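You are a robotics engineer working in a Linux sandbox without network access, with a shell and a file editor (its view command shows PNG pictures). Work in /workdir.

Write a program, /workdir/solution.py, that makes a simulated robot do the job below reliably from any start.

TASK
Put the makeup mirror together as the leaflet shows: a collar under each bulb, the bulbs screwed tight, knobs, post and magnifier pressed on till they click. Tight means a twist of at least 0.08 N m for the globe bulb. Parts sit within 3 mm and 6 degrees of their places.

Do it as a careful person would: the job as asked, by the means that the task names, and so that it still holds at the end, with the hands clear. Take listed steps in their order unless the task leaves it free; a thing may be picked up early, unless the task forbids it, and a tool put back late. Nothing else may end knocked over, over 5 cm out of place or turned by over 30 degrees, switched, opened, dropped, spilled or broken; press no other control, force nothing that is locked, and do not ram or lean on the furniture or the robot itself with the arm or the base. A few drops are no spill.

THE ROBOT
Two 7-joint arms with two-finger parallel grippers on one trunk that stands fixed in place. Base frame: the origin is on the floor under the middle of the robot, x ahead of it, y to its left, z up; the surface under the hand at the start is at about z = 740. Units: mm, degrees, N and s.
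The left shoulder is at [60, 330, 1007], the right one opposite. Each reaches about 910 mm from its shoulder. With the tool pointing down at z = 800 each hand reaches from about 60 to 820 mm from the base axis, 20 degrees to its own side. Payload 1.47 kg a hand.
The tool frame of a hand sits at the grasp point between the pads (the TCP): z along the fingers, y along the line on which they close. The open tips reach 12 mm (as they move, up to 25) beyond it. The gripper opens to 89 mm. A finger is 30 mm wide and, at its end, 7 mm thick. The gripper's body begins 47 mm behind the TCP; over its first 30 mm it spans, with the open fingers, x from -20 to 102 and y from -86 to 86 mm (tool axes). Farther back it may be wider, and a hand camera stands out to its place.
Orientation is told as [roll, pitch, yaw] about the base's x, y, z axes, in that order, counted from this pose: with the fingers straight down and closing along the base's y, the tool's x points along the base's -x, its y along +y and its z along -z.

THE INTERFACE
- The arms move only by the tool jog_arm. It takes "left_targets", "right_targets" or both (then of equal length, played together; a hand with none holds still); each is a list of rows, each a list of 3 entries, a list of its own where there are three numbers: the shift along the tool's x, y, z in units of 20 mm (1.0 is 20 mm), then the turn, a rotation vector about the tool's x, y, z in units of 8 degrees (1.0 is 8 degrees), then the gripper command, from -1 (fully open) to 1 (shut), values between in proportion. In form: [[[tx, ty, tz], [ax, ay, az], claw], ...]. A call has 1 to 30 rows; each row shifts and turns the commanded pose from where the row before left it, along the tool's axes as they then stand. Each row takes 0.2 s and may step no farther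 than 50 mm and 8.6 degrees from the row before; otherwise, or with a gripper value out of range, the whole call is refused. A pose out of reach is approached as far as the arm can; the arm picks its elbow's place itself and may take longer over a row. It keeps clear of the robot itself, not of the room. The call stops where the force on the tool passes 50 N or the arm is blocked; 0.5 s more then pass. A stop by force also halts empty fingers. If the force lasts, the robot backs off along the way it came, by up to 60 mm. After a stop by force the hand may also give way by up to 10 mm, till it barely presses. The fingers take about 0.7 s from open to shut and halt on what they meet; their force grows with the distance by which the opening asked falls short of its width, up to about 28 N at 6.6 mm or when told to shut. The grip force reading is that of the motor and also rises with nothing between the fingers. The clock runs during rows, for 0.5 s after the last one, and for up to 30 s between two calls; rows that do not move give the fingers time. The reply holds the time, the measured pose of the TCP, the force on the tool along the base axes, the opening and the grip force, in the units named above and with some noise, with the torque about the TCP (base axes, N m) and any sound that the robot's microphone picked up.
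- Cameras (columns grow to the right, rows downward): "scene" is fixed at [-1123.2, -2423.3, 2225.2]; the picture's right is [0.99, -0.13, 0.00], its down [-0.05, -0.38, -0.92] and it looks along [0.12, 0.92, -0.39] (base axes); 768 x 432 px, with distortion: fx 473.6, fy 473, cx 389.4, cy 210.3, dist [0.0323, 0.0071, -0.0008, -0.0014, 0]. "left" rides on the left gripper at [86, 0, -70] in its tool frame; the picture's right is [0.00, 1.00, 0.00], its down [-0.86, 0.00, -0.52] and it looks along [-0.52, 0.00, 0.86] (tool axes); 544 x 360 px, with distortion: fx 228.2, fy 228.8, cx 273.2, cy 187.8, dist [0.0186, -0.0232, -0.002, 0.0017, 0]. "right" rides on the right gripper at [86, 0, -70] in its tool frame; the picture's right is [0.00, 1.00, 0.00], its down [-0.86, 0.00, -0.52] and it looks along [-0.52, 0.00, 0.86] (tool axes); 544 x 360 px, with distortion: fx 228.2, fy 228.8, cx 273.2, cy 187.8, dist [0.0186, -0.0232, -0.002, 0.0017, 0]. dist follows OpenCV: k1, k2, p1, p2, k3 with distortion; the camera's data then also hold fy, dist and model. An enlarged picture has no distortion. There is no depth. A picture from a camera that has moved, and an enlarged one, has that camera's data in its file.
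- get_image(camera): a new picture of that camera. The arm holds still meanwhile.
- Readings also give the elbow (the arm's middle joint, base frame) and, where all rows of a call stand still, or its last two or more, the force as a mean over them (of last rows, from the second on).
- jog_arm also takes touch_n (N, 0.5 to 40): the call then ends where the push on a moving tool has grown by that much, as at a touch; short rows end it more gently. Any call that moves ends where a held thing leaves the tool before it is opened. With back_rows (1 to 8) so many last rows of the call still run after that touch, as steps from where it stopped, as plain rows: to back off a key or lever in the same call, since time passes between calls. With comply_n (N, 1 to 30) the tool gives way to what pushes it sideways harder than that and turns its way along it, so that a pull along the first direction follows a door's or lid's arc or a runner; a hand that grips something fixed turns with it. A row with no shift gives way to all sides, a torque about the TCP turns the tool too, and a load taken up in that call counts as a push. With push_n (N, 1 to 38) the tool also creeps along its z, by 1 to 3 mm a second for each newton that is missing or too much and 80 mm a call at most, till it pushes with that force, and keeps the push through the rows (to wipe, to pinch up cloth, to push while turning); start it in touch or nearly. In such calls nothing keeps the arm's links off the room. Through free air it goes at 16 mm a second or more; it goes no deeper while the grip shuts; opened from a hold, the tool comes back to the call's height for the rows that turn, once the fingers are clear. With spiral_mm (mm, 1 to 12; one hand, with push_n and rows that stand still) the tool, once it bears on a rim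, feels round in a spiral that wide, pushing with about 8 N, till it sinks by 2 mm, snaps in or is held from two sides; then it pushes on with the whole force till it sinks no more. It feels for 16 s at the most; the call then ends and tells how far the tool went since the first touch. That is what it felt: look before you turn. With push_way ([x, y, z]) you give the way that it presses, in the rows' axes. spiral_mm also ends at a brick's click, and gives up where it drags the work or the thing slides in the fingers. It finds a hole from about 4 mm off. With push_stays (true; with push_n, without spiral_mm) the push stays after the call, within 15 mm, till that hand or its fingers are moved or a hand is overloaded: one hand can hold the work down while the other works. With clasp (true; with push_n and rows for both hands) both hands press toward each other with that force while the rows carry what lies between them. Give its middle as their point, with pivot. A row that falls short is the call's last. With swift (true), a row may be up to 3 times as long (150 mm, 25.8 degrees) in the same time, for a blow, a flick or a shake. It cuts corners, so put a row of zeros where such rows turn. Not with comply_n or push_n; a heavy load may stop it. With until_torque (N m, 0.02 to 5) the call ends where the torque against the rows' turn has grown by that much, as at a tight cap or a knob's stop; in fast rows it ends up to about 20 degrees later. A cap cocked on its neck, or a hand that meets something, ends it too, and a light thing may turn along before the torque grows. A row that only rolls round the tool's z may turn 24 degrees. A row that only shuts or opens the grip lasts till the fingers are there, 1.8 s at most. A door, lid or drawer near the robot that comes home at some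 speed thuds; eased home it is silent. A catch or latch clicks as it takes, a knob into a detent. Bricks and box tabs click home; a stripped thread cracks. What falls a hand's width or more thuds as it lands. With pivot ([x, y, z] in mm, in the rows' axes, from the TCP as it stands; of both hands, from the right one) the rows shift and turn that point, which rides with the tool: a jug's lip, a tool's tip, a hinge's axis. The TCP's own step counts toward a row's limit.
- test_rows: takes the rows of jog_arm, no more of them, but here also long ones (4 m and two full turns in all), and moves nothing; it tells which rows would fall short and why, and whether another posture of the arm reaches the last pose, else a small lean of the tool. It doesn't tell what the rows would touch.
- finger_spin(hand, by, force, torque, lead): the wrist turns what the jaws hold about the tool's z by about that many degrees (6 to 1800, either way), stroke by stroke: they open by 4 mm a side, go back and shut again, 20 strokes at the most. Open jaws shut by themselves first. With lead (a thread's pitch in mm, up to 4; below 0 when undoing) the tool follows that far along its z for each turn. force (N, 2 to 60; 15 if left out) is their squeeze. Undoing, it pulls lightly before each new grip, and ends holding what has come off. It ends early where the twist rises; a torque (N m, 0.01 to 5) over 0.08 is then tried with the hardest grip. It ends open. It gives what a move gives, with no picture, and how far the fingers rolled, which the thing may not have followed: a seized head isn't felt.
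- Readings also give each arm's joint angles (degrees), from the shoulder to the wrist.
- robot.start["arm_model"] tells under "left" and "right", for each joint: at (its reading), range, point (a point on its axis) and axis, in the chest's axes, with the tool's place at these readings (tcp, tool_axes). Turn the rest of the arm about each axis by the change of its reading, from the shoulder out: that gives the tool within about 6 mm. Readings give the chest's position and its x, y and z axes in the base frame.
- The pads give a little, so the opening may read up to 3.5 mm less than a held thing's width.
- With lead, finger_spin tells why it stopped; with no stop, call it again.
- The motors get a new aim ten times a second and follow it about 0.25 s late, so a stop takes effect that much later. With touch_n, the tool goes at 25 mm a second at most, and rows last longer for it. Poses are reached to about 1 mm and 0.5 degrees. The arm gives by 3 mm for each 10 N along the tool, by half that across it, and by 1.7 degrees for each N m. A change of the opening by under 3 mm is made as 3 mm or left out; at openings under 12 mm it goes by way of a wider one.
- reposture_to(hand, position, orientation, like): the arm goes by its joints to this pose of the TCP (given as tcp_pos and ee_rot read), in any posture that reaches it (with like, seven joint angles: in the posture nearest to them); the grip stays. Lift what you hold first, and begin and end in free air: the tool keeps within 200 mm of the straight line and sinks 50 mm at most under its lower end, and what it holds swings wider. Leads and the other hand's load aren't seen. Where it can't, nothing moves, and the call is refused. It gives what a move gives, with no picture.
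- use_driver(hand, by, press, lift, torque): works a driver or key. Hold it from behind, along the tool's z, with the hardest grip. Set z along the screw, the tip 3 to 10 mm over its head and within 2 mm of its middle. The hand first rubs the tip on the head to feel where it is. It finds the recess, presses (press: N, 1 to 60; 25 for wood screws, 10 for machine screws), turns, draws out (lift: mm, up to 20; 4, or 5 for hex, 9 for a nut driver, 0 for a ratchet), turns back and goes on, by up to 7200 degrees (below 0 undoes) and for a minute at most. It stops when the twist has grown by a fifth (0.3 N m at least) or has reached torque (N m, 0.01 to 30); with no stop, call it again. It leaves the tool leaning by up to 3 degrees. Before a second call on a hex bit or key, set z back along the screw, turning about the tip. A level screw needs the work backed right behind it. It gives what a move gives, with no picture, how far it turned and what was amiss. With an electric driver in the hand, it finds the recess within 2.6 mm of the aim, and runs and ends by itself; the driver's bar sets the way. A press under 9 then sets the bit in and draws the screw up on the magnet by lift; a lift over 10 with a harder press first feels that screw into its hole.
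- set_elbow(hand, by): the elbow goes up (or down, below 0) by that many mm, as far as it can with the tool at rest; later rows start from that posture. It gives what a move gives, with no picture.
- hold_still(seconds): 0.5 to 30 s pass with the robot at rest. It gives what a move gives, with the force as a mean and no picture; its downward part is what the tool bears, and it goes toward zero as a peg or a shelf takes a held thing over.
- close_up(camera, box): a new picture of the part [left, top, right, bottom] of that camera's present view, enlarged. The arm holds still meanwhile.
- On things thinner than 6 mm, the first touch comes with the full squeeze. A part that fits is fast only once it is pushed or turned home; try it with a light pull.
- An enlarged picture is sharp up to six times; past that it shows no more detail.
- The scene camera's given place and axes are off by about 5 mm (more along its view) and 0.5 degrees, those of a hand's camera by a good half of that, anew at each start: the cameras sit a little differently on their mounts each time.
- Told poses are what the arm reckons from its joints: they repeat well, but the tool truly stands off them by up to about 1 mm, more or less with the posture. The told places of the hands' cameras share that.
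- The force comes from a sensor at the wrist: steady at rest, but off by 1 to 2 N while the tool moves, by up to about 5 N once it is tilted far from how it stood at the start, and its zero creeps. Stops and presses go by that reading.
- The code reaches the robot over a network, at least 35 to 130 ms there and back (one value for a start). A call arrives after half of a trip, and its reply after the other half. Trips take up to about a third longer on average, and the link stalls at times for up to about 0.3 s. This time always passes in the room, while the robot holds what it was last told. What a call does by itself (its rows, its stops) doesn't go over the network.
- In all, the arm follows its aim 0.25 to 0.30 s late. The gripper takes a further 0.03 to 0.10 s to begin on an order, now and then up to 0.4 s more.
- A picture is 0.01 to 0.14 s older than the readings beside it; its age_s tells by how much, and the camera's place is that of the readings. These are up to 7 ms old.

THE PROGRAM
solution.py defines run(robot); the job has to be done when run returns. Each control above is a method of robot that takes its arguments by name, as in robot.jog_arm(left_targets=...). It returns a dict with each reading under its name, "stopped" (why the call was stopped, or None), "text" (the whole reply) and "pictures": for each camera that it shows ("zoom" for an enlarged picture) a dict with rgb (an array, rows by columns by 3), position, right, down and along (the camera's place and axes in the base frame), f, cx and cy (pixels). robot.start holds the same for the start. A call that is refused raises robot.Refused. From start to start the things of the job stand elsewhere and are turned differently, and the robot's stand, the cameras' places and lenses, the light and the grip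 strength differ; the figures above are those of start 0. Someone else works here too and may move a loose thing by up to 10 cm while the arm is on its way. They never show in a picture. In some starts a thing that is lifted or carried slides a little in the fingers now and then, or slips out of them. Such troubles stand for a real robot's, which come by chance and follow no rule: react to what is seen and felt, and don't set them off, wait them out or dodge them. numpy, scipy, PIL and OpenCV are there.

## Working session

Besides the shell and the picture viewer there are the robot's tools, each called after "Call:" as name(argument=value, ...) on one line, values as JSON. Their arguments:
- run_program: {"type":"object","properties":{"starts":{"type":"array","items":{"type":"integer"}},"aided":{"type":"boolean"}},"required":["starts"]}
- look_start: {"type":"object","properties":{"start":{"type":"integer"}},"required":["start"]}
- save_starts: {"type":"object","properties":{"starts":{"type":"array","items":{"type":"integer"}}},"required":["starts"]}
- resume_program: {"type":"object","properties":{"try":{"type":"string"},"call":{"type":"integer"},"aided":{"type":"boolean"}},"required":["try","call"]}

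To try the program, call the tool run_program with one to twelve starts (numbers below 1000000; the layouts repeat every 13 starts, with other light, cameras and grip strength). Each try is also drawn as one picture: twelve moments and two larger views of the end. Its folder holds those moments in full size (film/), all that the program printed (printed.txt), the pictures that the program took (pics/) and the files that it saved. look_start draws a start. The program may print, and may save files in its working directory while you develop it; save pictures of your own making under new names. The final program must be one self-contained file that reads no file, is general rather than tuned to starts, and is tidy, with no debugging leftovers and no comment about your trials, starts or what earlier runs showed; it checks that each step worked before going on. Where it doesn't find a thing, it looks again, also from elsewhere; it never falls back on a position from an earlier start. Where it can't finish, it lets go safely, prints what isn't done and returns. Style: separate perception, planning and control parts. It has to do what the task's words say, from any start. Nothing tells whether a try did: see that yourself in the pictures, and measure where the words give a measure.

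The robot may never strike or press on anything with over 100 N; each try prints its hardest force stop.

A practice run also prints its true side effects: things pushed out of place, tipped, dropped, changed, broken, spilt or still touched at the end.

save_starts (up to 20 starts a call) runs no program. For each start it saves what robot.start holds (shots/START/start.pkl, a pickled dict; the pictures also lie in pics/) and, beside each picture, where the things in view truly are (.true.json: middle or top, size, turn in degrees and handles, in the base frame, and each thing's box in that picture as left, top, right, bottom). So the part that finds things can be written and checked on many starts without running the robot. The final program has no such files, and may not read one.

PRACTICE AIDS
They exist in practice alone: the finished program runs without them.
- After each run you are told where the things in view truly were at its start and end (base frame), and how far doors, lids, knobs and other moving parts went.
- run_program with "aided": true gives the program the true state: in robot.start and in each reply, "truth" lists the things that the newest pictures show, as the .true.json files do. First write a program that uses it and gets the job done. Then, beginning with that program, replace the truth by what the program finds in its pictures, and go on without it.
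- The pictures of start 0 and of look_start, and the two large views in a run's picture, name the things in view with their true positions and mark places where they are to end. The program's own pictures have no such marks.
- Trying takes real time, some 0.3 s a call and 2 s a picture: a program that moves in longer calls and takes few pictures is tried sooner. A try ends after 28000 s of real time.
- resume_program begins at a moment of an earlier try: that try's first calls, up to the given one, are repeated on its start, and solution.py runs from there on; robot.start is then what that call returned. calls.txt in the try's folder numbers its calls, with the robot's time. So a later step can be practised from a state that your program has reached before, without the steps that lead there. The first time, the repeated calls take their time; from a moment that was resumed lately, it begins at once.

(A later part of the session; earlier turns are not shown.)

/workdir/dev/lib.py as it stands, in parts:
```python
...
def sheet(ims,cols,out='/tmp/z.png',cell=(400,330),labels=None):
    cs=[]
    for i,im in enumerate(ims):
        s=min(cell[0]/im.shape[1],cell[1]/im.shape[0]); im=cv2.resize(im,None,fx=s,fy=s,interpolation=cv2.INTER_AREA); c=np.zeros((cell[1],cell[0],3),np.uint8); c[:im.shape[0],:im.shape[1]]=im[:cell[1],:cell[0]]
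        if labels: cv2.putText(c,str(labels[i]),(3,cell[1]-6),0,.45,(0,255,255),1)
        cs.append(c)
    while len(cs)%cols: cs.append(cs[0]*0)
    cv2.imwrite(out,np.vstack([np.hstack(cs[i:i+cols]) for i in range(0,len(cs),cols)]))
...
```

Call:
run_program(starts=[3], aided=true)

```text
start 3: the program ran to its end; ended at 4357 s after 2430 calls; force stops 0; side effects: none; picture: runs/013_start3/film.png
truly, at the start (base frame, mm): makeup mirror middle [613.0, -63.0, 769.0], turned -90.0 degrees; bulb collar middle [594.0, -237.0, 755.0], turned -174.0 degrees; bulb collar middle [599.0, -324.0, 755.0], turned 84.0 degrees; bulb collar middle [664.0, -271.0, 755.0], turned -90.0 degrees; bulb collar middle [746.0, -392.0, 755.0], turned 59.0 degrees; bulb collar middle [732.0, -271.0, 755.0], turned -90.0 degrees; bulb collar middle [670.0, -355.0, 755.0], turned -90.0 degrees; globe bulb middle [473.0, 303.0, 769.0], turned 33.0 degrees; globe bulb middle [615.0, 351.0, 760.0], turned 10.0 degrees; globe bulb middle [757.0, 280.0, 766.0], turned 41.0 degrees; globe bulb middle [338.0, 112.0, 757.0], turned -13.0 degrees; globe bulb middle [622.0, 257.0, 784.0], turned -90.0 degrees; globe bulb middle [690.0, 315.0, 769.0], turned 49.0 degrees; control knob middle [492.0, -447.0, 757.0], turned 166.0 degrees; control knob middle [715.0, -502.0, 748.0], turned -60.0 degrees; magnifier post middle [524.0, -273.0, 770.0], turned -90.0 degrees
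truly, at the end (base frame, mm): makeup mirror middle [612.0, -63.0, 769.0], turned -90.0 degrees; bulb collar middle [530.0, 56.0, 781.0], turned -145.0 degrees; bulb collar middle [694.0, -183.0, 781.0], turned -110.0 degrees; bulb collar middle [613.0, 57.0, 781.0], turned 60.0 degrees; bulb collar middle [612.0, -183.0, 781.0], turned -16.0 degrees; bulb collar middle [530.0, -183.0, 781.0], turned -45.0 degrees; globe bulb middle [473.0, 303.0, 769.0], turned 33.0 degrees; globe bulb middle [615.0, 351.0, 760.0], turned 11.0 degrees; globe bulb middle [757.0, 280.0, 766.0], turned 41.0 degrees; globe bulb middle [530.0, 57.0, 806.0], turned -56.0 degrees; globe bulb middle [530.0, -183.0, 806.0], turned 180.0 degrees; globe bulb middle [690.0, 315.0, 769.0], turned 49.0 degrees; control knob middle [510.0, -1.0, 783.0], turned 100.0 degrees; magnifier post middle [516.0, -63.0, 782.0], turned -110.0 degrees; magnifier middle [516.0, -63.0, 802.0], turned 98.0 degrees
knob: the mirror is not where it was
collar: no way was found to get at it
collar: no way was found to get at it
collar: no way was found to get at it
collar: no way was found to get at it
collar: no way was found to get at it
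collar: no way was found to get at it
collar: no way was found to get at it
collar: no way was found to get at it
collar: no way was found to get at it
collar: no way was found to get at it
collar: no way was found to get at it
collar: no way was found to get at it
collar: no way was found to get at it
collar: no way was found to get at it
collar: no way was found to get at it
collar: no way was found to get at it
collar: no way was found to get at it
collar: no way was found to get at it
collar: no way was found to get at it
collar: no way was found to get at it
collar: the seat cannot be made out
collar: no way was found to get at it
collar: no way was found to get at it
collar: no way was found to get at it
collar: no way was found to get at it
bulb: the place is out of sight
bulb: the place is out of sight
Not done: 4 x collar, 4 x bulb
```

```bash
cd /workdir; wc -l runs/013_start3/log.txt; grep -v '^\[ *[0-9]*\] cand\|travel' runs/013_start3/log.txt | head -120 | cut -c1-210
```

```text
1614 runs/013_start3/log.txt
[   0] == call 0 collar [-120.  -82.    0.] survey
[   8] calibrate right 0.99 [ 83.84   1.27 -68.49]
[  26] calibrate left 0.97 [ 87.93   2.22 -70.44]
[ 108] survey: mirror [613.79 -61.76 774.87] missing {}
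[ 108] == call 52 collar [-120.   82.    0.] bring
[ 112]  plan right 2.05 final [ 672.06 -352.97  755.67] 0.00 tilt 10.00 9.98 grip [ 0.   0.  23.6] open 50.00
[ 118]   take 0.81 1.00 [-0.84 -0.49 -0.22] 0.01 [ 671.22 -353.46  755.45]
[ 123]   shut 34.80 [-0.56  0.3   0.51] [-0.4 -0.3  0. ]
[ 131]   grip collar 0.86 [-0.94  0.01 -0.26] 0.10 loose 0.85 [-1.15  0.01 -0.08] 0.13
[ 133]   sight 2 0.84 [-1.51 -0.02 -0.21] [694.04  58.38 774.32]
[ 141]   aim [0. 0. 0.] err [ 0.63  0.49 -0.38]
[ 143]   felt 12.32 [ 0.2   0.49 12.32]
[ 146]   push 7 [690.8  56.7 805.4] [  -0.3    9.8 -150.1] F [-4.8 -2.8  6.4] idle [-0.3 -0.1 -0.4]
[ 146]   pushed 0.93 [-0.06  0.31  0.93]
[ 150]   sight 2 0.86 [-0.18  0.52 -0.12] [693.86  58.9  774.41]
[ 151]   inspect 0.85 0.87 [-0.13  0.44 -0.3 ] 0.48
[ 151] == call 80 collar [120.  82.   0.] bring
[ 155]  plan right 0.23 final [ 600.41 -322.48  755.49] 0.00 tilt 0.00 0.26 grip [ 0.   0.  20.4] open 50.00
[ 162]   take 0.82 1.00 [-0.44 -0.3  -0.06] 0.03 [ 599.97 -322.78  755.43]
[ 167]   shut 35.20 [0.04 0.68 0.37] [0.1 0.2 0.2]
[ 175]   grip collar 0.85 [-0.79  0.04 -0.19] 0.19 loose 0.86 [-0.79  0.03 -0.2 ] 0.19
[ 177]   sight 2 0.82 [-2.02 -0.38 -0.53] [ 693.96 -181.46  774.98]
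[ 181]   aim [0. 0. 0.] err [-0.14  0.3   0.03]
[ 185]   felt 0.34 [0.17 0.07 0.34]
[ 188]   sight 1 0.84 [-0.15  0.24 -0.2 ] [ 693.81 -181.23  775.31]
[ 188]   inspect 0.86 0.87 [ 0.14 -0.04 -0.54] 0.54
[ 188] == call 101 collar [-120.    0.    0.] bring
[ 192]  plan right 0.26 final [ 665.3  -269.    755.55] 0.00 tilt 0.00 0.26 grip [ 0.   0.  20.4] open 50.00
[ 197]   take 0.80 1.00 [-2.18 -0.33 -0.09] 0.01 [ 663.12 -269.33  755.46]
[ 202]   shut 36.00 [ 0.47 -0.76 -0.36] [-0.1  0.   0.3]
[ 213]   grip collar 0.88 [-0.22 -0.01 -0.06] 0.14 loose 0.88 [-0.21 -0.01 -0.08] 0.15
[ 215]   sight 3 0.83 [ 2.63 -0.37  0.68] [612.16  57.61 775.05]
[ 222]   aim [0. 0. 0.] err [-0.21 -0.23 -0.83]
[ 226]   felt 0.08 [0.36 0.05 0.08]
[ 231]   sight 3 0.84 [ 0.38 -0.06  0.45] [612.54  57.56 774.83]
[ 232]   inspect 0.84 0.87 [ 0.02  0.42 -0.59] 0.27
[ 232] == call 128 collar [120.   0.   0.] bring
[ 235]  plan right 0.29 final [ 748.43 -388.97  755.62] 0.00 tilt 0.00 0.26 grip [ 0.   0.  20.4] open 50.00
[ 241]   take 0.77 1.00 [-2.95 -2.09 -0.14] 0.01 [ 745.48 -391.06  755.47]
[ 245]   shut 36.00 [ 0.02  0.05 -0.27] [-0.4  0.   0. ]
[ 256]   grip collar 0.88 [-0.53 -0.03 -0.09] 0.21 loose 0.89 [-0.55 -0.03 -0.08] 0.19
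[ 258]   sight 2 0.81 [-3.11  1.04 -0.38] [ 611.85 -181.39  774.98]
[ 265]   aim [0. 0. 0.] err [-0.59  0.85 -1.1 ]
[ 268]   felt 0.39 [0.41 0.02 0.4 ]
[ 271]   sight 1 0.82 [ 0.02 -0.04 -0.27] [ 611.87 -181.42  775.09]
[ 272]   inspect 0.84 0.87 [ 0.26 -0.01 -0.39] 0.67
[ 272] == call 153 collar [-120.  -82.    0.] bring
[ 275]  plan right 0.63 final [ 595.09 -235.78  755.51] 0.01 tilt 0.01 0.26 grip [ 9.   0.  20.4] open 50.00
[ 280]   take 0.80 0.86 [-1.81  0.7  -0.03] 0.02 [ 593.28 -235.09  755.48]
[ 284]   shut 35.60 [ 0.52 -0.01  0.52] [-0.2 -0.1  0.6]
[ 290]   grip collar 0.86 [-0.18 -0.04 -0.07] 0.11 loose 0.87 [-0.13 -0.04 -0.12] 0.15
[ 291]   sight 3 0.67 [1.73 0.52 1.15] [529.24  58.27 775.37]
[ 296]   aim [0. 0. 0.] err [-0.08  0.1   0.35]
[ 300]   felt -0.25 [-0.11 -0.71 -0.25]
[ 304]   sight 3 0.68 [0.3  0.76 0.64] [529.54  59.02 774.86]
[ 305]   inspect 0.71 0.91 [ 0.43 -0.7   0.98] 2.64
[ 305] == call 175 collar [120. -82.   0.] bring
[ 308]  plan right 1.02 final [ 733.32 -268.46  755.58] 0.00 tilt 0.00 0.26 grip [-9.   0.  20.4] open 50.00
[ 313]   take 0.76 1.00 [-1.84 -1.22 -0.06] 0.00 [ 731.48 -269.68  755.52]
[ 318]   shut 36.00 [0.52 0.38 0.38] [-0.4  0.2  0.2]
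[ 330]   grip collar 0.87 [-1.07  0.01 -0.37] 0.24 loose 0.87 [-1.13 -0.   -0.32] 0.19
[ 332]   sight 3 0.73 [-0.54 -1.93 -0.26] [ 530.09 -182.91  774.94]
[ 337]   aim [0. 0. 0.] err [ 0.18  0.26 -0.19]
[ 341]   felt 0.13 [-0.12  0.47  0.12]
[ 344]   sight 1 0.83 [-0.58 -0.09  0.07] [ 529.5  -183.    775.27]
[ 345]   inspect 0.87 0.87 [ 0.06  0.21 -0.45] 0.56
[ 345] == call 198 knob [ -62. -102.    0.] bring
[ 349]  plan right 0.04 final [ 717.95 -499.65  748.  ] 0.00 tilt 0.00 0.26 grip [ 0.    0.   19.43] open 38.00
[ 357]   take 0.82 1.00 [-3.04 -0.32 -0.01] 0.01 [ 714.92 -499.97  747.99]
[ 362]   shut 23.60 [ 0.68 -0.33  0.18] [-0.1  0.3  0. ]
[ 375]   grip knob 0.86 [-0.44 -0.04 -0.09] 0.55 loose 0.84 [-0.69 -0.04  0.13] 0.42
[ 377]   sight 3 0.72 [ 2.88 -0.27  0.51] [510.3   -1.51 774.93]
[ 386]   aim [0. 0. 0.] err [0.39 0.49 0.55]
[ 389]   felt 7.65 [-0.01  0.5   7.65]
[ 394]   push 7 [509.3  -0.7 806. ] [ 0.   0.3 90. ] F [ 1.1  2.  -0.3] idle [-0.6 -0.1  0.1]
[ 394]   pushed 3.56 [-0.96  0.79  3.55]
[ 398]   sight 3 0.72 [-0.73 -0.08  0.48] [509.57  -1.58 774.9 ]
[ 399]   inspect 0.77 1.00 [-0.25  0.1   2.18] 0.73
[ 399] == call 227 knob [ -62. -102.    0.] secure
[ 412]   press touch [ 0.08 -0.26  0.11] 0.97
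[ 416]   push 15 [509.7  -0.8 816.6] [   0.9   -1.  -105. ] F [-1.   0.8 14.1] idle [ 0.1 -0.3  0.1]
[ 421]   HEARD heard: snap
[ 421]   push 27 [509.2  -0.9 815.4] [   1.3   -0.8 -105.4] F [-1.7  1.3 26.3] idle [ 0.1 -0.3  0.1]
[ 423] == call 237 knob [  62. -102.    0.] bring
[ 427]  plan right 0.02 final [ 495.43 -446.12  757.06] 0.00 tilt 0.00 0.26 grip [ 0.    0.   19.43] open 38.00
[ 437]   take 0.75 1.00 [-3.27 -0.75 -0.07] 0.00 [ 492.16 -446.86  756.99]
[ 442]   shut 24.00 [ 0.14 -0.04  0.37] [-0.4  0.3  0.2]
[ 451]   grip knob 0.86 [-0.54 -0.02 -0.31] 0.37 loose 0.87 [-0.51 -0.04 -0.38] 0.32
[ 453]   sight 3 0.28 [ 0.88  7.06 -0.05] [ 511.   -118.53  774.87]
[ 465] TROUBLE the mirror is not where it was
[ 483] == call 263 knob [  62. -102.    0.] survey
[ 608] survey: mirror [614.05 -62.55 775.32] missing {}
[ 608] == call 331 collar [-120.   82.    0.] secure
[ 608] TROUBLE no way was found to get at it
[ 608] == call 331 collar [120.  82.   0.] survey
[ 701] survey: mirror [613.79 -62.04 774.76] missing {}
[ 701] == call 382 collar [120.  82.   0.] secure
[ 701] TROUBLE no way was found to get at it
[ 701] == call 382 collar [-120.    0.    0.] survey
[ 832] survey: mirror [613.89 -62.19 774.56] missing {}
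[ 832] == call 445 collar [-120.    0.    0.] secure
[ 843]   press touch [-0.02 -0.3   0.59] 10.01
[ 850]   push 10 [625.2  54.2 814.8] [  0.   10.4 164.9] F [-1.7  0.   9.8] idle [ 0.1 -0.4  0.3]
[ 853]   sight 3 0.78 [ 0.32 -0.76  0.23] [613.97  57.06 774.7 ]
[ 854]   inspect 0.80 0.59 [ 0.01  0.46 -0.73] 0.49
[ 854] == call 456 collar [-120.  -82.    0.] secure
[ 862]   press touch [ 0.74 -0.12  1.17] 0.12
[ 870]   push 10 [532.1  56.1 813.3] [  0.1   0.1 165. ] F [-1.   0.6  8.8] idle [ 0.4 -0.1  0.2]
[ 874]   sight 3 0.70 [ 0.88 -0.34  1.07] [532.85  56.75 775.43]
[ 875]   inspect 0.79 0.86 [ 0.49 -0.4  -0.59] 1.80
[ 875] == call 466 collar [120. -82.   0.] secure
[ 890]   press touch [-0.2   0.15 -0.35] 10.11
[ 898]   push 10 [ 521.9 -179.8  813.9] [  0.1   9.7 -14.9] F [-1.2 -0.3 10.5] idle [0.1 0.1 0.4]
[ 901]   sight 3 0.72 [-2.36  0.96  0.33] [ 529.33 -182.29  774.84]
[ 902]   inspect 0.86 0.59 [-0.    0.22 -0.02] 0.38
[ 902] == call 479 collar [-120.   82.    0.] secure
[ 902] TROUBLE no way was found to get at it
[ 902] == call 479 collar [120.  82.   0.] survey
[ 999] survey: mirror [614.12 -62.29 774.54] missing {}
[ 999] == call 528 collar [-120.    0.    0.] secure
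```

View /workdir/runs/013_start3/film.png

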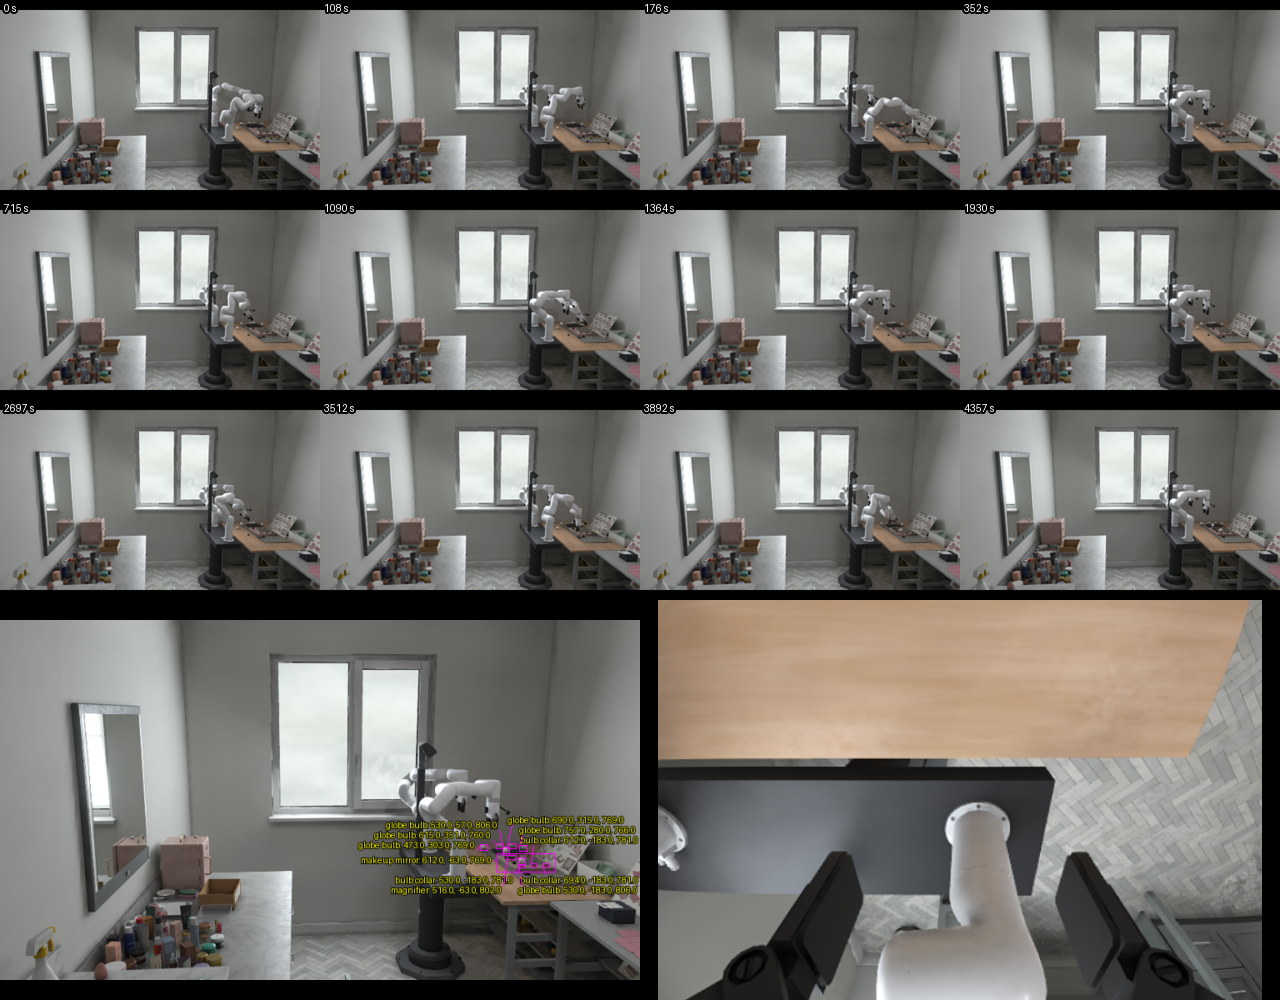

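```bash
cd /workdir; grep -v '^\[ *[0-9]*\] cand\|travel' runs/013_start3/log.txt | awk '/== call/{p=($0 !~ /collar/ && $0 !~ /survey/)} p' | sed -n '28,400p' | cut -c1-190 | awk '/stroke/{n++; if(n%4!=1 && $0 !~ /True/) next} {print}' | head -130; grep -c REFUSED runs/013_start3/log.txt; grep 'STOPPED\|REFUSED' runs/013_start3/log.txt | cut -c1-250 | head -5
```

```text
[3786]   shut 23.60 [ 1.01 -0.23 -0.02] [-0.6 -0.2 -0.6]
[3792]   grip knob 0.86 [-0.36 -0.05 -0.04] 0.35 loose 0.89 [-0.65 -0.05  0.22] 0.23
[3795]   sight 3 0.80 [-0.61  0.49  0.19] [ 511.41 -124.28  774.8 ]
[3804]   aim [0. 0. 0.] err [-0.06 -0.74  1.03]
[3807]   felt 7.93 [-0.09 -0.05  7.93]
[3811]   push 7 [ 512.3 -124.6  810.1] [ -0.1   0.2 165.1] F [-2.  -0.2  6.3] idle [-0.1 -0.1 -0.6]
[3811]   pushed 7.92 [-0.02  0.02  7.92]
[3817]   aim [0.9 0.  0. ] err [-0.16 -0.04  0.03]
[3820]   felt 8.63 [ 0.56 -0.14  8.63]
[3824]   push 7 [ 511.6 -124.9  807.5] [  0.    0.1 165.1] F [0.1 1.3 0. ] idle [-0.1  0.2 -0.8]
[3824]   pushed 5.33 [-0.78 -0.31  5.33]
[3828]   aim [0.  0.9 0. ] err [ 0.14  0.16 -0.17]
[3830]   felt 8.83 [0.06 1.16 8.83]
[3834]   push 7 [ 511.7 -124.4  806.2] [  0.1   0.1 164.9] F [ 0.2 -1.7 -0.7] idle [-0.5 -0.1 -0.5]
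[3834]   pushed 4.03 [-0.69  0.15  4.03]
[3838]   sight 3 0.83 [-0.55 -0.14  0.3 ] [ 510.86 -124.43  774.9 ]
[3838]   inspect 0.86 1.00 [-0.25  0.13  1.25] 0.32
[3838] == call 1979 knob [  62. -102.    0.] secure
[3846]   press touch [0.03 0.42 0.75] 0.48
[3850]   push 15 [ 512.  -122.8  816.7] [  0.    0.7 150.2] F [-1.3  0.  14.1] idle [-0.5  0.  -0.3]
[3854]   HEARD heard: snap
[3854]   push 27 [ 511.9 -122.4  815.8] [ -0.1   0.6 150.1] F [-1.6 -0.9 24.7] idle [-0.5  0.  -0.3]
[3856] == call 1987 post [  0. -96. -10.] bring
[3861]  plan right 0.04 final [ 525.66 -271.63  773.13] 3.01 tilt 3.01 0.20 grip [ 0.    0.   19.49] open 32.00
[3868]   take 0.83 0.93 [-1.27 -0.25 -0.85] 3.18 [ 525.21 -271.31  772.3 ]
[3873]   shut 18.00 [-0.76 -0.42 -0.1 ] [-0.1 -0.1 -0.1]
[3878]   grip post 0.85 [-0.72 -0.13  0.18] 0.27 loose 0.90 [-1.64 -0.16  1.47] 0.44
[3879]   sight 3 0.83 [0.51 0.33 0.5 ] [516.94 -62.06 765.05]
[3886]   aim [0. 0. 0.] err [0.06 0.   0.08]
[3890]   felt 2.67 [0.09 0.38 2.68]
[3894]   sight 3 0.78 [-0.17 -0.12 -0.04] [516.77 -62.18 764.52]
[3895]   inspect 0.88 0.93 [-0.32 -0.02  1.1 ] 0.32
[3895] == call 2014 post [  0. -96. -10.] secure
[3904]   press touch [ 0.55 -0.46  1.15] 0.50
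[3908]   HEARD heard: snap
[3908]   push 15 [518.  -61.5 823.8] [  0.9  -0.2 -60. ] F [-3.1 -2.1 15.1] idle [-0.5 -0.5 -0.1]
[3909] == call 2021 magnifier [  0. -96.  16.] bring
[3915]  plan right 0.13 final [ 463.91 -290.5   764.  ] 0.01 tilt 0.01 0.20 grip [ 0.   0.  13.3] open 68.00
[3924]   take 0.87 1.00 [-1.83  0.11  0.05] 0.01 [ 462.08 -290.39  764.05]
[3929]   shut 53.20 [ 0.22 -1.11  0.05] [-0.7 -0.3 -0.5]
[3935]   grip magnifier 0.89 [ 0.01 -0.11 -1.02] 0.26 loose 0.88 [ 0.33 -0.11 -1.28] 0.45
[3936]   sight 3 0.87 [0.1  0.08 0.47] [516.79 -62.08 791.03]
[3940]   aim [0. 0. 0.] err [ 0.02 -0.06 -0.16]
[3942]   felt 7.64 [-0.22  0.04  7.64]
[3946]   push 7 [515.6 -62.7 821.2] [  0.1   0.2 179.9] F [-0.5  0.1  0.7] idle [-0.3 -0.3 -1. ]
[3946]   pushed 2.84 [-0.82 -0.56  2.84]
[3950]   sight 3 0.77 [-0.19 -0.34 -0.04] [516.61 -62.42 790.51]
[3951]   inspect 0.92 1.00 [ 0.   -0.09  2.88] 0.26
[3951] == call 2045 magnifier [  0. -96.  16.] secure
[3959]   press touch [ 0.22 -0.14  0.57] 0.34
[3963]   push 15 [517.  -62.1 838. ] [   0.2    0.1 -164.9] F [-1.4 -1.  14.2] idle [-0.2 -0.1 -0.3]
[3967]   HEARD heard: snap
[3967]   push 27 [516.9 -62.4 837.1] [   0.     0.1 -164.9] F [-1.4 -0.7 23.9] idle [-0.2 -0.1 -0.3]
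[3968] == call 2053 bulb [-120.   -82.     0.5] bring
[3986]  plan right 1.75 final [624.51 256.82 795.35] 61.74 tilt 31.74 29.81 grip [ 0.    0.   13.15] open 54.00
[4003]   take 0.94 1.00 [-34.26 -16.55 -23.07] 62.18 [621.88 258.33 793.87]
[4003] == call 2057 bulb [120.  -82.    0.5] bring
[4019]  plan left 0.22 final [621.88 258.33 793.87] 0.44 tilt 9.56 10.11 grip [ 0.    0.   13.15] open 54.00
[4040]   take 0.93 0.90 [-0.33 -1.44  1.06] 0.12 [621.46 256.91 794.93]
[4046]   shut 39.60 [-0.02 -0.07  0.11] [-0.7  0.3 -0.9]
[4058]   grip bulb 0.62 [-0.18  0.02  0.46] 0.10 loose 0.63 [-0.66 -0.04  0.77] 0.26
[4061]   sight 3 0.74 [-0.28 -0.34  0.08] [ 531.39 -182.65  775.31]
[4069]   aim [0. 0. 0.] err [-0.59 -0.21  0.11]
[4073]   felt 8.92 [-0.26  0.17  8.92]
[4077]   push 7 [ 530.5 -179.8  838.7] [ -0.1 -10.2 -75.2] F [-0.6  0.9  5.4] idle [-1.1  0.9 -1. ]
[4077]   pushed 8.92 [-0.24  0.08  8.92]
[4083]   sight 3 0.68 [-0.02  0.17 -0.16] [ 531.37 -182.48  775.07]
[4084]   inspect 0.82 1.00 [-0.06 -0.03  9.31] 0.84
[4084] == call 2089 bulb [120.  -82.    0.5] secure
[4084]  screw plan right 1.07 120 0.20
[4093]   sight 3 0.57 [-1.78  0.85 -0.09] [ 529.59 -181.63  775.14]
[4094]   inspect 0.85 1.00 [-0.02  0.02  8.96] 1.02
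[4106]   stroke 120.24 8.96 [ 2.7  0.1 -0.8] [ 1.3 -1.9  0.8] [-0.15 -0.07 -0.04] 40.00 False
[4169]   stroke 120.34 5.62 [-0.1 -0.2 -0.5] [-0.3  0.1  1.8] [-0.07  0.01 -0.05] 39.20 False
[4228]   stroke 108.24 2.28 [-0.1 -0.4 -0.7] [ 0.2  0.  -1.2] [-0.02 -0.05 -0.2 ] 39.60 True
[4230]   tighten -0.20 0.05
[4231]   tighten -0.20 0.06
[4233]   tighten -0.20 0.08
[4234]   tighten -0.20 0.06
[4236]   tighten -0.20 0.08
[4238]   tighten -0.20 0.07
[4239]   tighten -0.20 0.07
[4241]   tighten -0.20 0.07
[4249]   stroke 2.84 1.53 [ 0.1 -0.2 -0.3] [ 0.3  0.2 -0.8] [ 0.12  0.03 -0.22] 39.60 True
[4251]   tighten -0.22 0.07
[4252]   tighten -0.22 0.07
[4254]   tighten -0.22 0.09
[4256]   tighten -0.22 0.07
[4258]   tighten -0.22 0.06
[4260]   tighten -0.22 0.06
[4262]   tighten -0.22 0.07
[4264]   tighten -0.22 0.40
[4267]   sight 3 0.64 [-0.22  0.33 -0.15] [ 529.38 -181.3   775.07]
[4268]   inspect 0.87 0.96 [0.02 0.01 0.47] 0.54
[4268] == call 2166 bulb [-120.   -82.     0.5] bring
[4285]  plan right 2.46 final [333.72 104.6  759.29] 71.03 tilt 31.03 40.09 grip [ 0.    0.   13.15] open 54.00
[4298]   take 0.78 1.00 [-3.36  1.09  0.01] 1.88 [331.16 105.55 760.38]
[4304]   shut 39.20 [-0.63 -0.12  0.07] [ 0.  -0.5 -1. ]
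[4314]   grip bulb 0.69 [-0.09 -0.3  -0.28] 0.62 loose 0.70 [ 0.12 -0.38 -0.47] 1.10
[4315] TROUBLE the place is out of sight
[4432] == call 2233 bulb [-120.   -82.     0.5] bring
[4448]  plan right 2.28 final [339.86 101.12 759.53] 70.70 tilt 30.70 40.00 grip [ 0.    0.   13.15] open 54.00
[4464]   take 0.76 1.00 [-1.37 -0.12 -0.  ] 2.75 [337.04 102.13 760.23]
[4469]   shut 39.20 [-0.23 -0.25  0.24] [ 0.1 -0.5 -0.8]
[4477]   grip bulb 0.72 [-0.64 -0.3  -0.43] 0.42 loose 0.72 [-0.49 -0.29 -0.61] 0.68
[4479] TROUBLE the place is out of sight
[4610] == call 2315 bulb [-120.   -82.     0.5] bring
[4626]  plan left 2.17 final [320.56 -40.26 760.36] 69.95 tilt 39.95 30.24 grip [ 0.    0.   13.15] open 54.00
[4641]   take 0.82 1.00 [ 1.2  -0.8  -0.29] 1.50 [321.38 -41.17 761.06]
[4645]   shut 39.20 [ 0.04 -0.28  0.14] [-0.3  0.3 -0.6]
[4654]   grip bulb 0.66 [-0.54 -0.14 -0.14] 1.42 loose 0.67 [-1.33 -0.73  0.72] 1.32
[4656]   sight 3 0.65 [-0.76 -1.09 -0.62] [531.23  56.59 774.66]
[4664]   aim [0. 0. 0.] err [ 0.73 -0.7   0.21]
[4667]   felt 10.06 [ 0.18  0.47 10.06]
[4671]   push 7 [540.   57.2 836.6] [  0.5 -31.6 179.7] F [-2.5  1.9  4.9] idle [-0.3  0.6 -1.2]
[4671]   pushed 10.06 [ 0.28  0.37 10.06]
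[4677]   sight 3 0.56 [ 0.51  0.45 -0.02] [531.74  57.04 775.26]
[4677]   inspect 0.70 0.97 [-0.03 -0.11  8.11] 1.08
[4677] == call 2344 bulb [-120.   -82.     0.5] secure
[4678]  screw plan left 1.04 120 0.32
[4683]   sight 3 0.66 [-1.25  0.91  0.16] [530.48  57.95 775.44]
[4684]   inspect 0.75 1.00 [-0.05 -0.05  8.84] 0.89
[4735]   stroke 120.17 7.18 [-0.2  1.2 -0.3] [ 2.3 -2.2 -0.5] [ 0.3  -0.05  0.01] 39.60 False
[4799]   stroke 120.27 3.84 [-0.9  0.6 -0.4] [ 2.  -0.6  0.7] [-0.07 -0.11  0.  ] 39.60 False
[4829]   stroke 109.27 2.17 [0.5 1.  0. ] [ 0.2  0.6 -0.7] [-0.04 -0.08 -0.13] 39.60 True
[4831]   tighten -0.13 0.13
[4833]   tighten -0.13 0.14
[4835]   tighten -0.13 0.13
[4836]   tighten -0.13 0.14
[4838]   tighten -0.13 0.13
0
```

```bash
cd /workdir; sed -n 237,262p runs/013_start3/calls.txt | tr '\n' ';'; echo; grep 'cand' runs/013_start3/log.txt | head -30 | cut -c1-120; grep travel runs/013_start3/log.txt | head -30 | cut -c1-100
```

```text
237 368.9 s jog_arm;238 375.8 s reposture_to;239 376.9 s hold_still;240 380.0 s reposture_to;241 381.1 s hold_still;242 381.2 s close_up;243 384.6 s jog_arm;244 386.4 s jog_arm;245 387.4 s jog_arm;246 388.7 s jog_arm;247 393.2 s reposture_to;248 394.3 s hold_still;249 394.4 s close_up;250 394.7 s close_up;251 394.8 s close_up;252 394.9 s close_up;253 395.2 s get_image;254 396.7 s jog_arm;255 396.8 s get_image;256 403.1 s jog_arm;257 404.1 s jog_arm;258 408.0 s reposture_to;259 409.1 s hold_still;260 411.9 s jog_arm;261 414.5 s jog_arm;262 415.5 s jog_arm;
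[  48] cand collar [ 602.5 -322.5] 5 0.52 [ 600.41 -322.48  748.99] 0.00
[  48] cand collar [ 735.  -267.5] 4 0.53 [ 733.32 -268.46  749.08] 0.00
[  49] cand collar [ 750. -390.] 4 0.54 [ 748.43 -388.97  749.12] 0.00
[  50] cand collar [ 672.5 -352.5] 4 0.58 [ 672.06 -352.97  749.17] 0.00
[  51] cand collar [ 665. -270.] 3 0.55 [ 665.3  -269.    749.05] 0.00
[  53] cand collar [ 597.5 -237.5] 5 0.46 [ 595.49 -236.02  748.99] 0.00
[  54] cand collar [ 527.5 -272.5] 4 0.25 [ 524.37 -269.58  759.25] 32.84
[  55] cand collar [ 530. -270.] 4 0.25 [ 524.4  -269.58  759.13] 32.47
[  56] cand collar [ 530.  -272.5] 4 0.25 [ 524.39 -269.59  759.21] 32.67
[  57] cand post [ 525.  -272.5] 4 0.48 [ 524.97 -272.06  753.54] 2.54
[  58] cand post [ 590.  -247.5] 4 0.31 [ 613.28 -235.19  758.01] 89.89
[  58] cand post [ 742.5 -370. ] 4 0.28 [ 764.53 -382.59  758.  ] 90.11
[  59] cand post [ 585. -310.] 5 0.32 [ 581.12 -326.76  757.99] 90.42
[  60] cand post [ 672.5 -332.5] 4 0.24 [ 688.16 -353.23  758.01] 90.41
[  60] cand post [ 765. -400.] 4 0.26 [ 745.39 -411.06  758.02] 89.45
[  61] cand post [ 652.5 -285. ] 2 0.35 [ 654.55 -254.13  758.02] 89.30
[  62] cand post [ 617.5 -332.5] 6 0.31 [ 589.33 -308.04  758.01] 89.47
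[  62] cand post [ 657.5 -250. ] 3 0.31 [ 667.23 -280.61  758.  ] 89.91
[  66] cand magnifier [767.5 277.5] 4 0.28 [770.09 272.17 752.3 ] 19.74
[  67] cand magnifier [615. 360.] 6 0.23 [608.4  358.65 747.96] 26.42
[  67] cand magnifier [ 465.  -292.5] 2 0.61 [ 463.91 -290.5   749.  ] 0.01
[  74] cand bulb [617.5 362.5] 6 0.69 [624.26 321.53 760.02] 88.20
[  75] cand bulb [765. 275.] 4 0.72 [733.62 288.96 755.48] 63.93
[  76] cand bulb [625.  257.5] 4 0.66 [655.86 274.74 775.94] 61.74
[  77] cand bulb [682.5 317.5] 5 0.67 [715.65 296.37 769.03] 87.54
[  78] cand bulb [470.  307.5] 4 0.60 [492.23 277.7  769.02] 88.73
[  78] cand bulb [332.5 102.5] 3 0.62 [358.09 134.77 745.97] 71.03
[  81] cand knob [ 717.5 -497.5] 2 0.76 [ 717.95 -499.65  740.  ] 0.00
[  82] cand knob [ 495. -445.] 4 0.61 [ 495.43 -446.12  749.06] 0.00
[ 103] cand post [ 525.  -272.5] 3 0.51 [ 524.82 -272.12  753.96] 0.20
[   3]   travel left 0 [ 270.  260. 1080.] err 0.22 0.22
[   6]   travel right 0 [ 362.12 -430.07  955.77] err 0.28 1.79
[  10]   travel right 0 [ 523.81 -428.94  957.97] err 0.26 0.29
[  12]   travel right 0 [ 683.81 -428.94  957.97] err 0.21 0.79
[  15]   travel right 0 [ 683.81 -128.94  957.97] err 0.54 0.84
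[  17]   travel right 0 [ 523.81 -128.94  957.97] err 0.41 0.54
[  20]   travel right 0 [ 363.81 -128.94  957.97] err 0.22 0.92
[  23]   travel right 0 [ 270. -300. 1080.] err 0.42 0.30
[  25]   travel left 0 [362.53 130.77 954.59] err 0.39 1.34
[  28]   travel left 0 [521.39 132.36 954.16] err 0.44 1.02
[  30]   travel left 0 [681.39 132.36 954.16] err 0.13 0.69
[  32]   travel left 0 [666.23 261.73 991.98] err 0.66 0.75
[  35]   travel left 0 [536.23 261.73 991.98] err 0.46 0.78
[  37]   travel left 0 [386.23 261.73 991.98] err 0.34 0.26
[  99]   travel left 0 [ 270.  260. 1080.] err 0.54 0.12
[ 102]   travel right 0 [ 488.81 -271.44  912.97] err 0.25 1.18
[ 106]   travel right 0 [ 561.31 -236.44  912.97] err 0.55 1.42
[ 116]   travel right 0 [ 668.11 -351.91  833.92] err 0.25 0.25
[ 130]   travel right 1 [691.94  56.48 859.27] err 0.32 0.94
[ 161]   travel right 1 [ 600.41 -322.48  830.89] err 1.04 0.50
[ 175]   travel right 0 [ 695.92 -180.98  857.41] err 0.57 2.48
[ 196]   travel right 0 [ 665.3  -269.    830.95] err 0.56 1.73
[ 212]   travel right 0 [609.48  58.09 856.27] err 0.41 1.50
[ 240]   travel right 1 [ 748.43 -388.97  831.02] err 0.42 0.79
[ 255]   travel right 1 [ 614.91 -182.32  857.26] err 0.73 1.49
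[ 279]   travel right 0 [ 595.09 -244.78  830.91] err 0.38 0.69
[ 289]   travel right 0 [531.96  50.07 856.16] err 1.67 1.78
[ 313]   travel right 0 [ 724.32 -268.46  830.98] err 0.52 0.87
[ 329]   travel right 1 [ 524.21 -187.23  857.11] err 0.50 3.55
[ 356]   travel right 0 [ 717.95 -499.65  822.44] err 0.27 0.27
```

```bash
cd /workdir; grep 'stroke\|tighten\|screw plan' runs/013_start3/log.txt | cut -c8-130 | awk '/tighten/{printf "%s ", $3; next} {print ""; printf "%s", $0}'; echo; tail -5 runs/013_start3/log.txt; ls -ld --time-style=full-iso runs/012_start*/ | awk '{print $7,$9}' | cut -c1-8,19- | tr '\n' ' '; ls -l --time-style=full-iso runs/012_start26/pics/008_right.png runs/012_start27/pics/008_right.png runs/012_start38/pics/008_right.png| awk '{print $7}'
python3 - <<'E'
exec(open('/workdir/dev/lib.py').read())
sheet([cv2.imread(f'/workdir/runs/013_start3/pics/{n}_zoom.png')[::-1,::-1] for n in (249,250,251,252)],2)
E
```

```text
 screw plan right 1.07 120 0.20
  stroke 120.24 8.96 [ 2.7  0.1 -0.8] [ 1.3 -1.9  0.8] [-0.15 -0.07 -0.04] 40.00 False
  stroke 120.64 8.13 [-0.5 -0.2 -1. ] [ 2.8 -0.2  0.2] [-0.09  0.07 -0.06] 39.60 False
  stroke 120.34 7.29 [ 0.  -0.1 -1.1] [ 1.3 -0.2  2.5] [-0.11  0.05 -0.04] 39.60 False
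  stroke 120.14 6.45 [-0.5 -0.1 -0.9] [ 2.  -0.1  0.6] [-0.07 -0.04 -0.04] 40.00 False
  stroke 120.34 5.62 [-0.1 -0.2 -0.5] [-0.3  0.1  1.8] [-0.07  0.01 -0.05] 39.20 False
  stroke 120.13 4.78 [ 0.1 -0.2 -0.8] [ 1.3 -0.5  2.8] [-0.06  0.05 -0.05] 39.60 False
  stroke 120.34 3.95 [-0.1  0.1 -0.8] [-1.4 -2.6  1.9] [-0.21  0.   -0.08] 39.60 False
  stroke 120.14 3.11 [ 0.1  0.  -1.2] [ 1.9 -0.3  1.6] [-0.4   0.11 -0.08] 39.20 False
  stroke 108.24 2.28 [-0.1 -0.4 -0.7] [ 0.2  0.  -1.2] [-0.02 -0.05 -0.2 ] 39.60 True0.05 0.06 0.08 0.06 0.08 0.07 0.07 0.07 
  stroke 2.84 1.53 [ 0.1 -0.2 -0.3] [ 0.3  0.2 -0.8] [ 0.12  0.03 -0.22] 39.60 True0.07 0.07 0.09 0.07 0.06 0.06 0.07 0.40 
 screw plan left 1.04 120 0.32
  stroke 120.07 8.84 [-2.7 -1.4 -1. ] [-0.5 -3.1 -0.3] [-0.06 -0.07  0.01] 39.60 False
  stroke 120.07 8.01 [-2.9  1.3 -0.2] [-0.6 -2.  -0.7] [ 0.36 -0.09  0.01] 39.20 False
  stroke 120.17 7.18 [-0.2  1.2 -0.3] [ 2.3 -2.2 -0.5] [ 0.3  -0.05  0.01] 39.60 False
  stroke 120.27 6.34 [-0.4  0.7 -0.8] [-0.5 -1.3 -0.6] [ 0.06 -0.14  0.01] 39.60 False
  stroke 120.47 5.51 [-0.6  0.9 -0.6] [ 2.3 -2.4  0.8] [ 0.33 -0.05  0.  ] 39.20 False
  stroke 120.07 4.67 [-4.3  1.5  2. ] [-3.7  0.   1.4] [ 0.08 -0.09  0.01] 39.60 False
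  stroke 120.27 3.84 [-0.9  0.6 -0.4] [ 2.  -0.6  0.7] [-0.07 -0.11  0.  ] 39.60 False
  stroke 120.07 3.00 [-2.1 -0.1  0.4] [ 2.5 -2.5  0.9] [ 0.26 -0.12  0.  ] 39.20 False
  stroke 109.27 2.17 [0.5 1.  0. ] [ 0.2  0.6 -0.7] [-0.04 -0.08 -0.13] 39.60 True0.13 0.14 0.13 0.14 0.13 0.15 0.14 0.14 
  stroke 2.09 1.41 [-0.7  0.5 -0.1] [ 0.1 -0.6 -0.2] [-0.08 -0.06 -0.13] 39.60 True0.16 0.15 0.13 0.15 0.14 0.14 0.36 
[4859]   tighten -0.13 0.14
[4860]   tighten -0.13 0.36
[4864]   sight 3 0.64 [ 0.32  0.43 -0.13] [530.8   58.38 775.15]
[4864]   inspect 0.78 0.95 [-0.02 -0.01  1.01] 0.52
[4867]   travel left 0 [ 270.  260. 1080.] err 0.36 0.33
14:54:29 runs/012_start26/ 14:54:20 runs/012_start27/ 14:54:19 runs/012_start28/ 14:54:33 runs/012_start29/ 14:54:27 runs/012_start30/ 14:54:17 runs/012_start31/ 14:54:31 runs/012_start33/ 14:54:46 runs/012_start34/ 14:54:26 runs/012_start35/ 14:54:37 runs/012_start36/ 14:54:50 runs/012_start37/ 14:54:45 runs/012_start38/ 00:00:00.000000000
00:00:00.000000000
00:00:00.000000000[ WARN:0@0.505] global loadsave.cpp:275 findDecoder imread_('/workdir/runs/013_start3/pics/249_zoom.png'): can't open/read file: check file path/integrity
Traceback (most recent call last):
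  File "<stdin>", line 2, in <module>
TypeError: 'NoneType' object is not subscriptable
```

```bash
cd /workdir; ls runs/013_start3/pics | wc -l; ls runs/013_start3/pics | grep png | tail -5; ls runs/013_start3/pics | grep png | sed -n '60,120p' | tr '\n' ' '; ls runs/013_start3
```

```text
1350
979_zoom.png
985_zoom.png
988_zoom.png
993_zoom.png
998_right.png
109_zoom.png 1107_zoom.png 1108_zoom.png 1109_zoom.png 110_zoom.png 1110_zoom.png 1114_right.png 1117_right.png 1120_right.png 1123_right.png 1126_right.png 1129_right.png 1134_left.png 1137_left.png 1140_left.png 1143_left.png 1146_left.png 1149_left.png 1155_zoom.png 1160_zoom.png 1163_zoom.png 1168_zoom.png 1173_zoom.png 1178_zoom.png 1181_zoom.png 1189_zoom.png 118_zoom.png 1190_zoom.png 1191_zoom.png 1192_zoom.png 1196_right.png 1199_right.png 119_zoom.png 1202_right.png 1205_right.png 1208_right.png 1211_right.png 1217_left.png 1220_left.png 1223_left.png 1226_left.png 1229_left.png 1232_left.png 1235_zoom.png 1238_zoom.png 123_zoom.png 1243_zoom.png 1248_zoom.png 1253_right.png 1256_right.png 1259_right.png 1262_right.png 1265_right.png 1268_right.png 1274_left.png 1277_left.png 1280_left.png 1283_left.png 1286_left.png 1289_left.png 1294_zoom.png calls.txt
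film
film.png
log.txt
pics
printed.txt
solution.py
survey1.pkl
survey10.pkl
survey11.pkl
survey12.pkl
survey13.pkl
survey14.pkl
survey15.pkl
survey16.pkl
survey17.pkl
survey18.pkl
survey19.pkl
survey2.pkl
survey20.pkl
survey21.pkl
survey22.pkl
survey23.pkl
survey24.pkl
survey25.pkl
survey26.pkl
survey27.pkl
survey28.pkl
survey29.pkl
survey3.pkl
survey4.pkl
survey5.pkl
survey6.pkl
survey7.pkl
survey8.pkl
survey9.pkl
```

```bash
cd /workdir; ls runs/013_start3/pics | grep png | sort -n | awk -F_ '$1>235 && $1<275' | tr '\n' ' '; python3 - <<'E'
exec(open('/workdir/dev/lib.py').read())
fs=[f for n in range(249,262) for f in glob.glob(f'/workdir/runs/013_start3/pics/{n}_*.png')]
print(fs)
sheet([cv2.imread(f)[::-1,::-1] for f in fs[:6]],3,labels=[f[-14:] for f in fs],cell=(400,270))
E
```

```text
241_zoom.png 242_zoom.png 243_zoom.png 244_zoom.png 255_zoom.png 256_zoom.png 257_zoom.png 258_zoom.png ['/workdir/runs/013_start3/pics/255_zoom.png', '/workdir/runs/013_start3/pics/256_zoom.png', '/workdir/runs/013_start3/pics/257_zoom.png', '/workdir/runs/013_start3/pics/258_zoom.png']
```

```bash
cd /workdir; grep -n 'close_up\|get_image' runs/013_start3/calls.txt | awk -F: '{print $1}' | awk '$1>195 && $1<270' | tr '\n' ' '; echo; ls runs/013_start3/pics | grep png | sort -n | awk -F_ '$1>195 && $1<330' | tr '\n' ' '
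```

```text
197 198 202 210 211 212 213 224 225 226 227 242 249 250 251 252 253 255 267 
199_zoom.png 200_zoom.png 201_zoom.png 202_zoom.png 206_zoom.png 215_zoom.png 216_zoom.png 217_zoom.png 218_zoom.png 226_zoom.png 227_zoom.png 232_zoom.png 241_zoom.png 242_zoom.png 243_zoom.png 244_zoom.png 255_zoom.png 256_zoom.png 257_zoom.png 258_zoom.png 275_zoom.png 282_zoom.png 283_zoom.png 284_zoom.png 285_zoom.png 286_right.png 289_right.png 302_right.png 305_right.png 308_right.png 311_right.png 314_right.png 317_right.png 324_left.png 327_left.png 
```

```bash
cd /workdir; python3 - <<'E'
exec(open('/workdir/dev/lib.py').read())
fs=[f for n in range(282,290) for f in glob.glob(f'/workdir/runs/013_start3/pics/{n}_*.png')]
sheet([cv2.imread(f)[::-1,::-1] for f in fs[:6]],3,labels=[f[-14:] for f in fs],cell=(400,270))
E
echo ok
```

```text
ok
```

View /tmp/z.png

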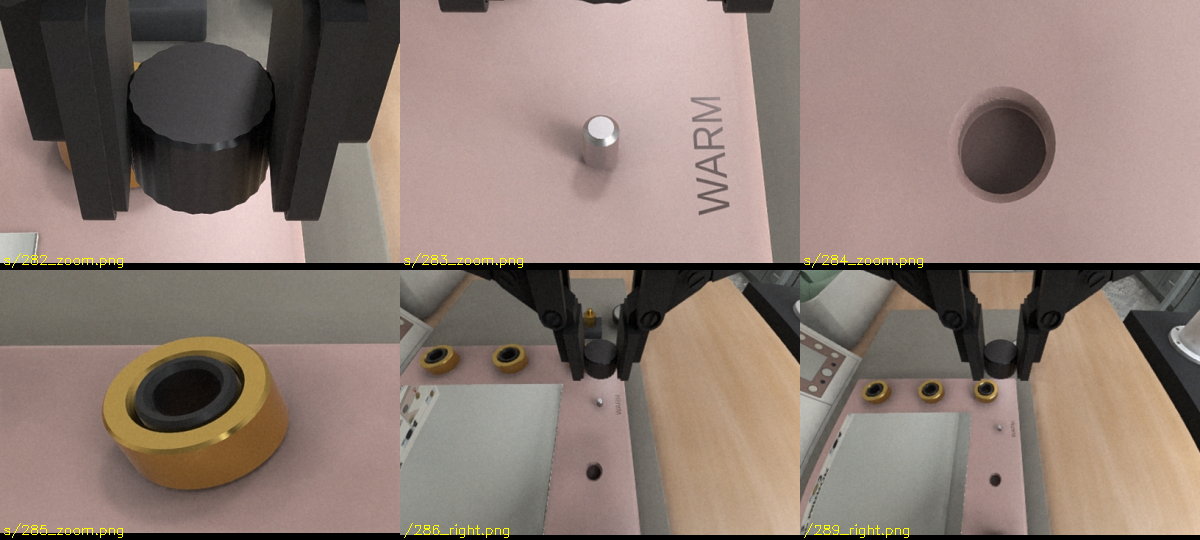

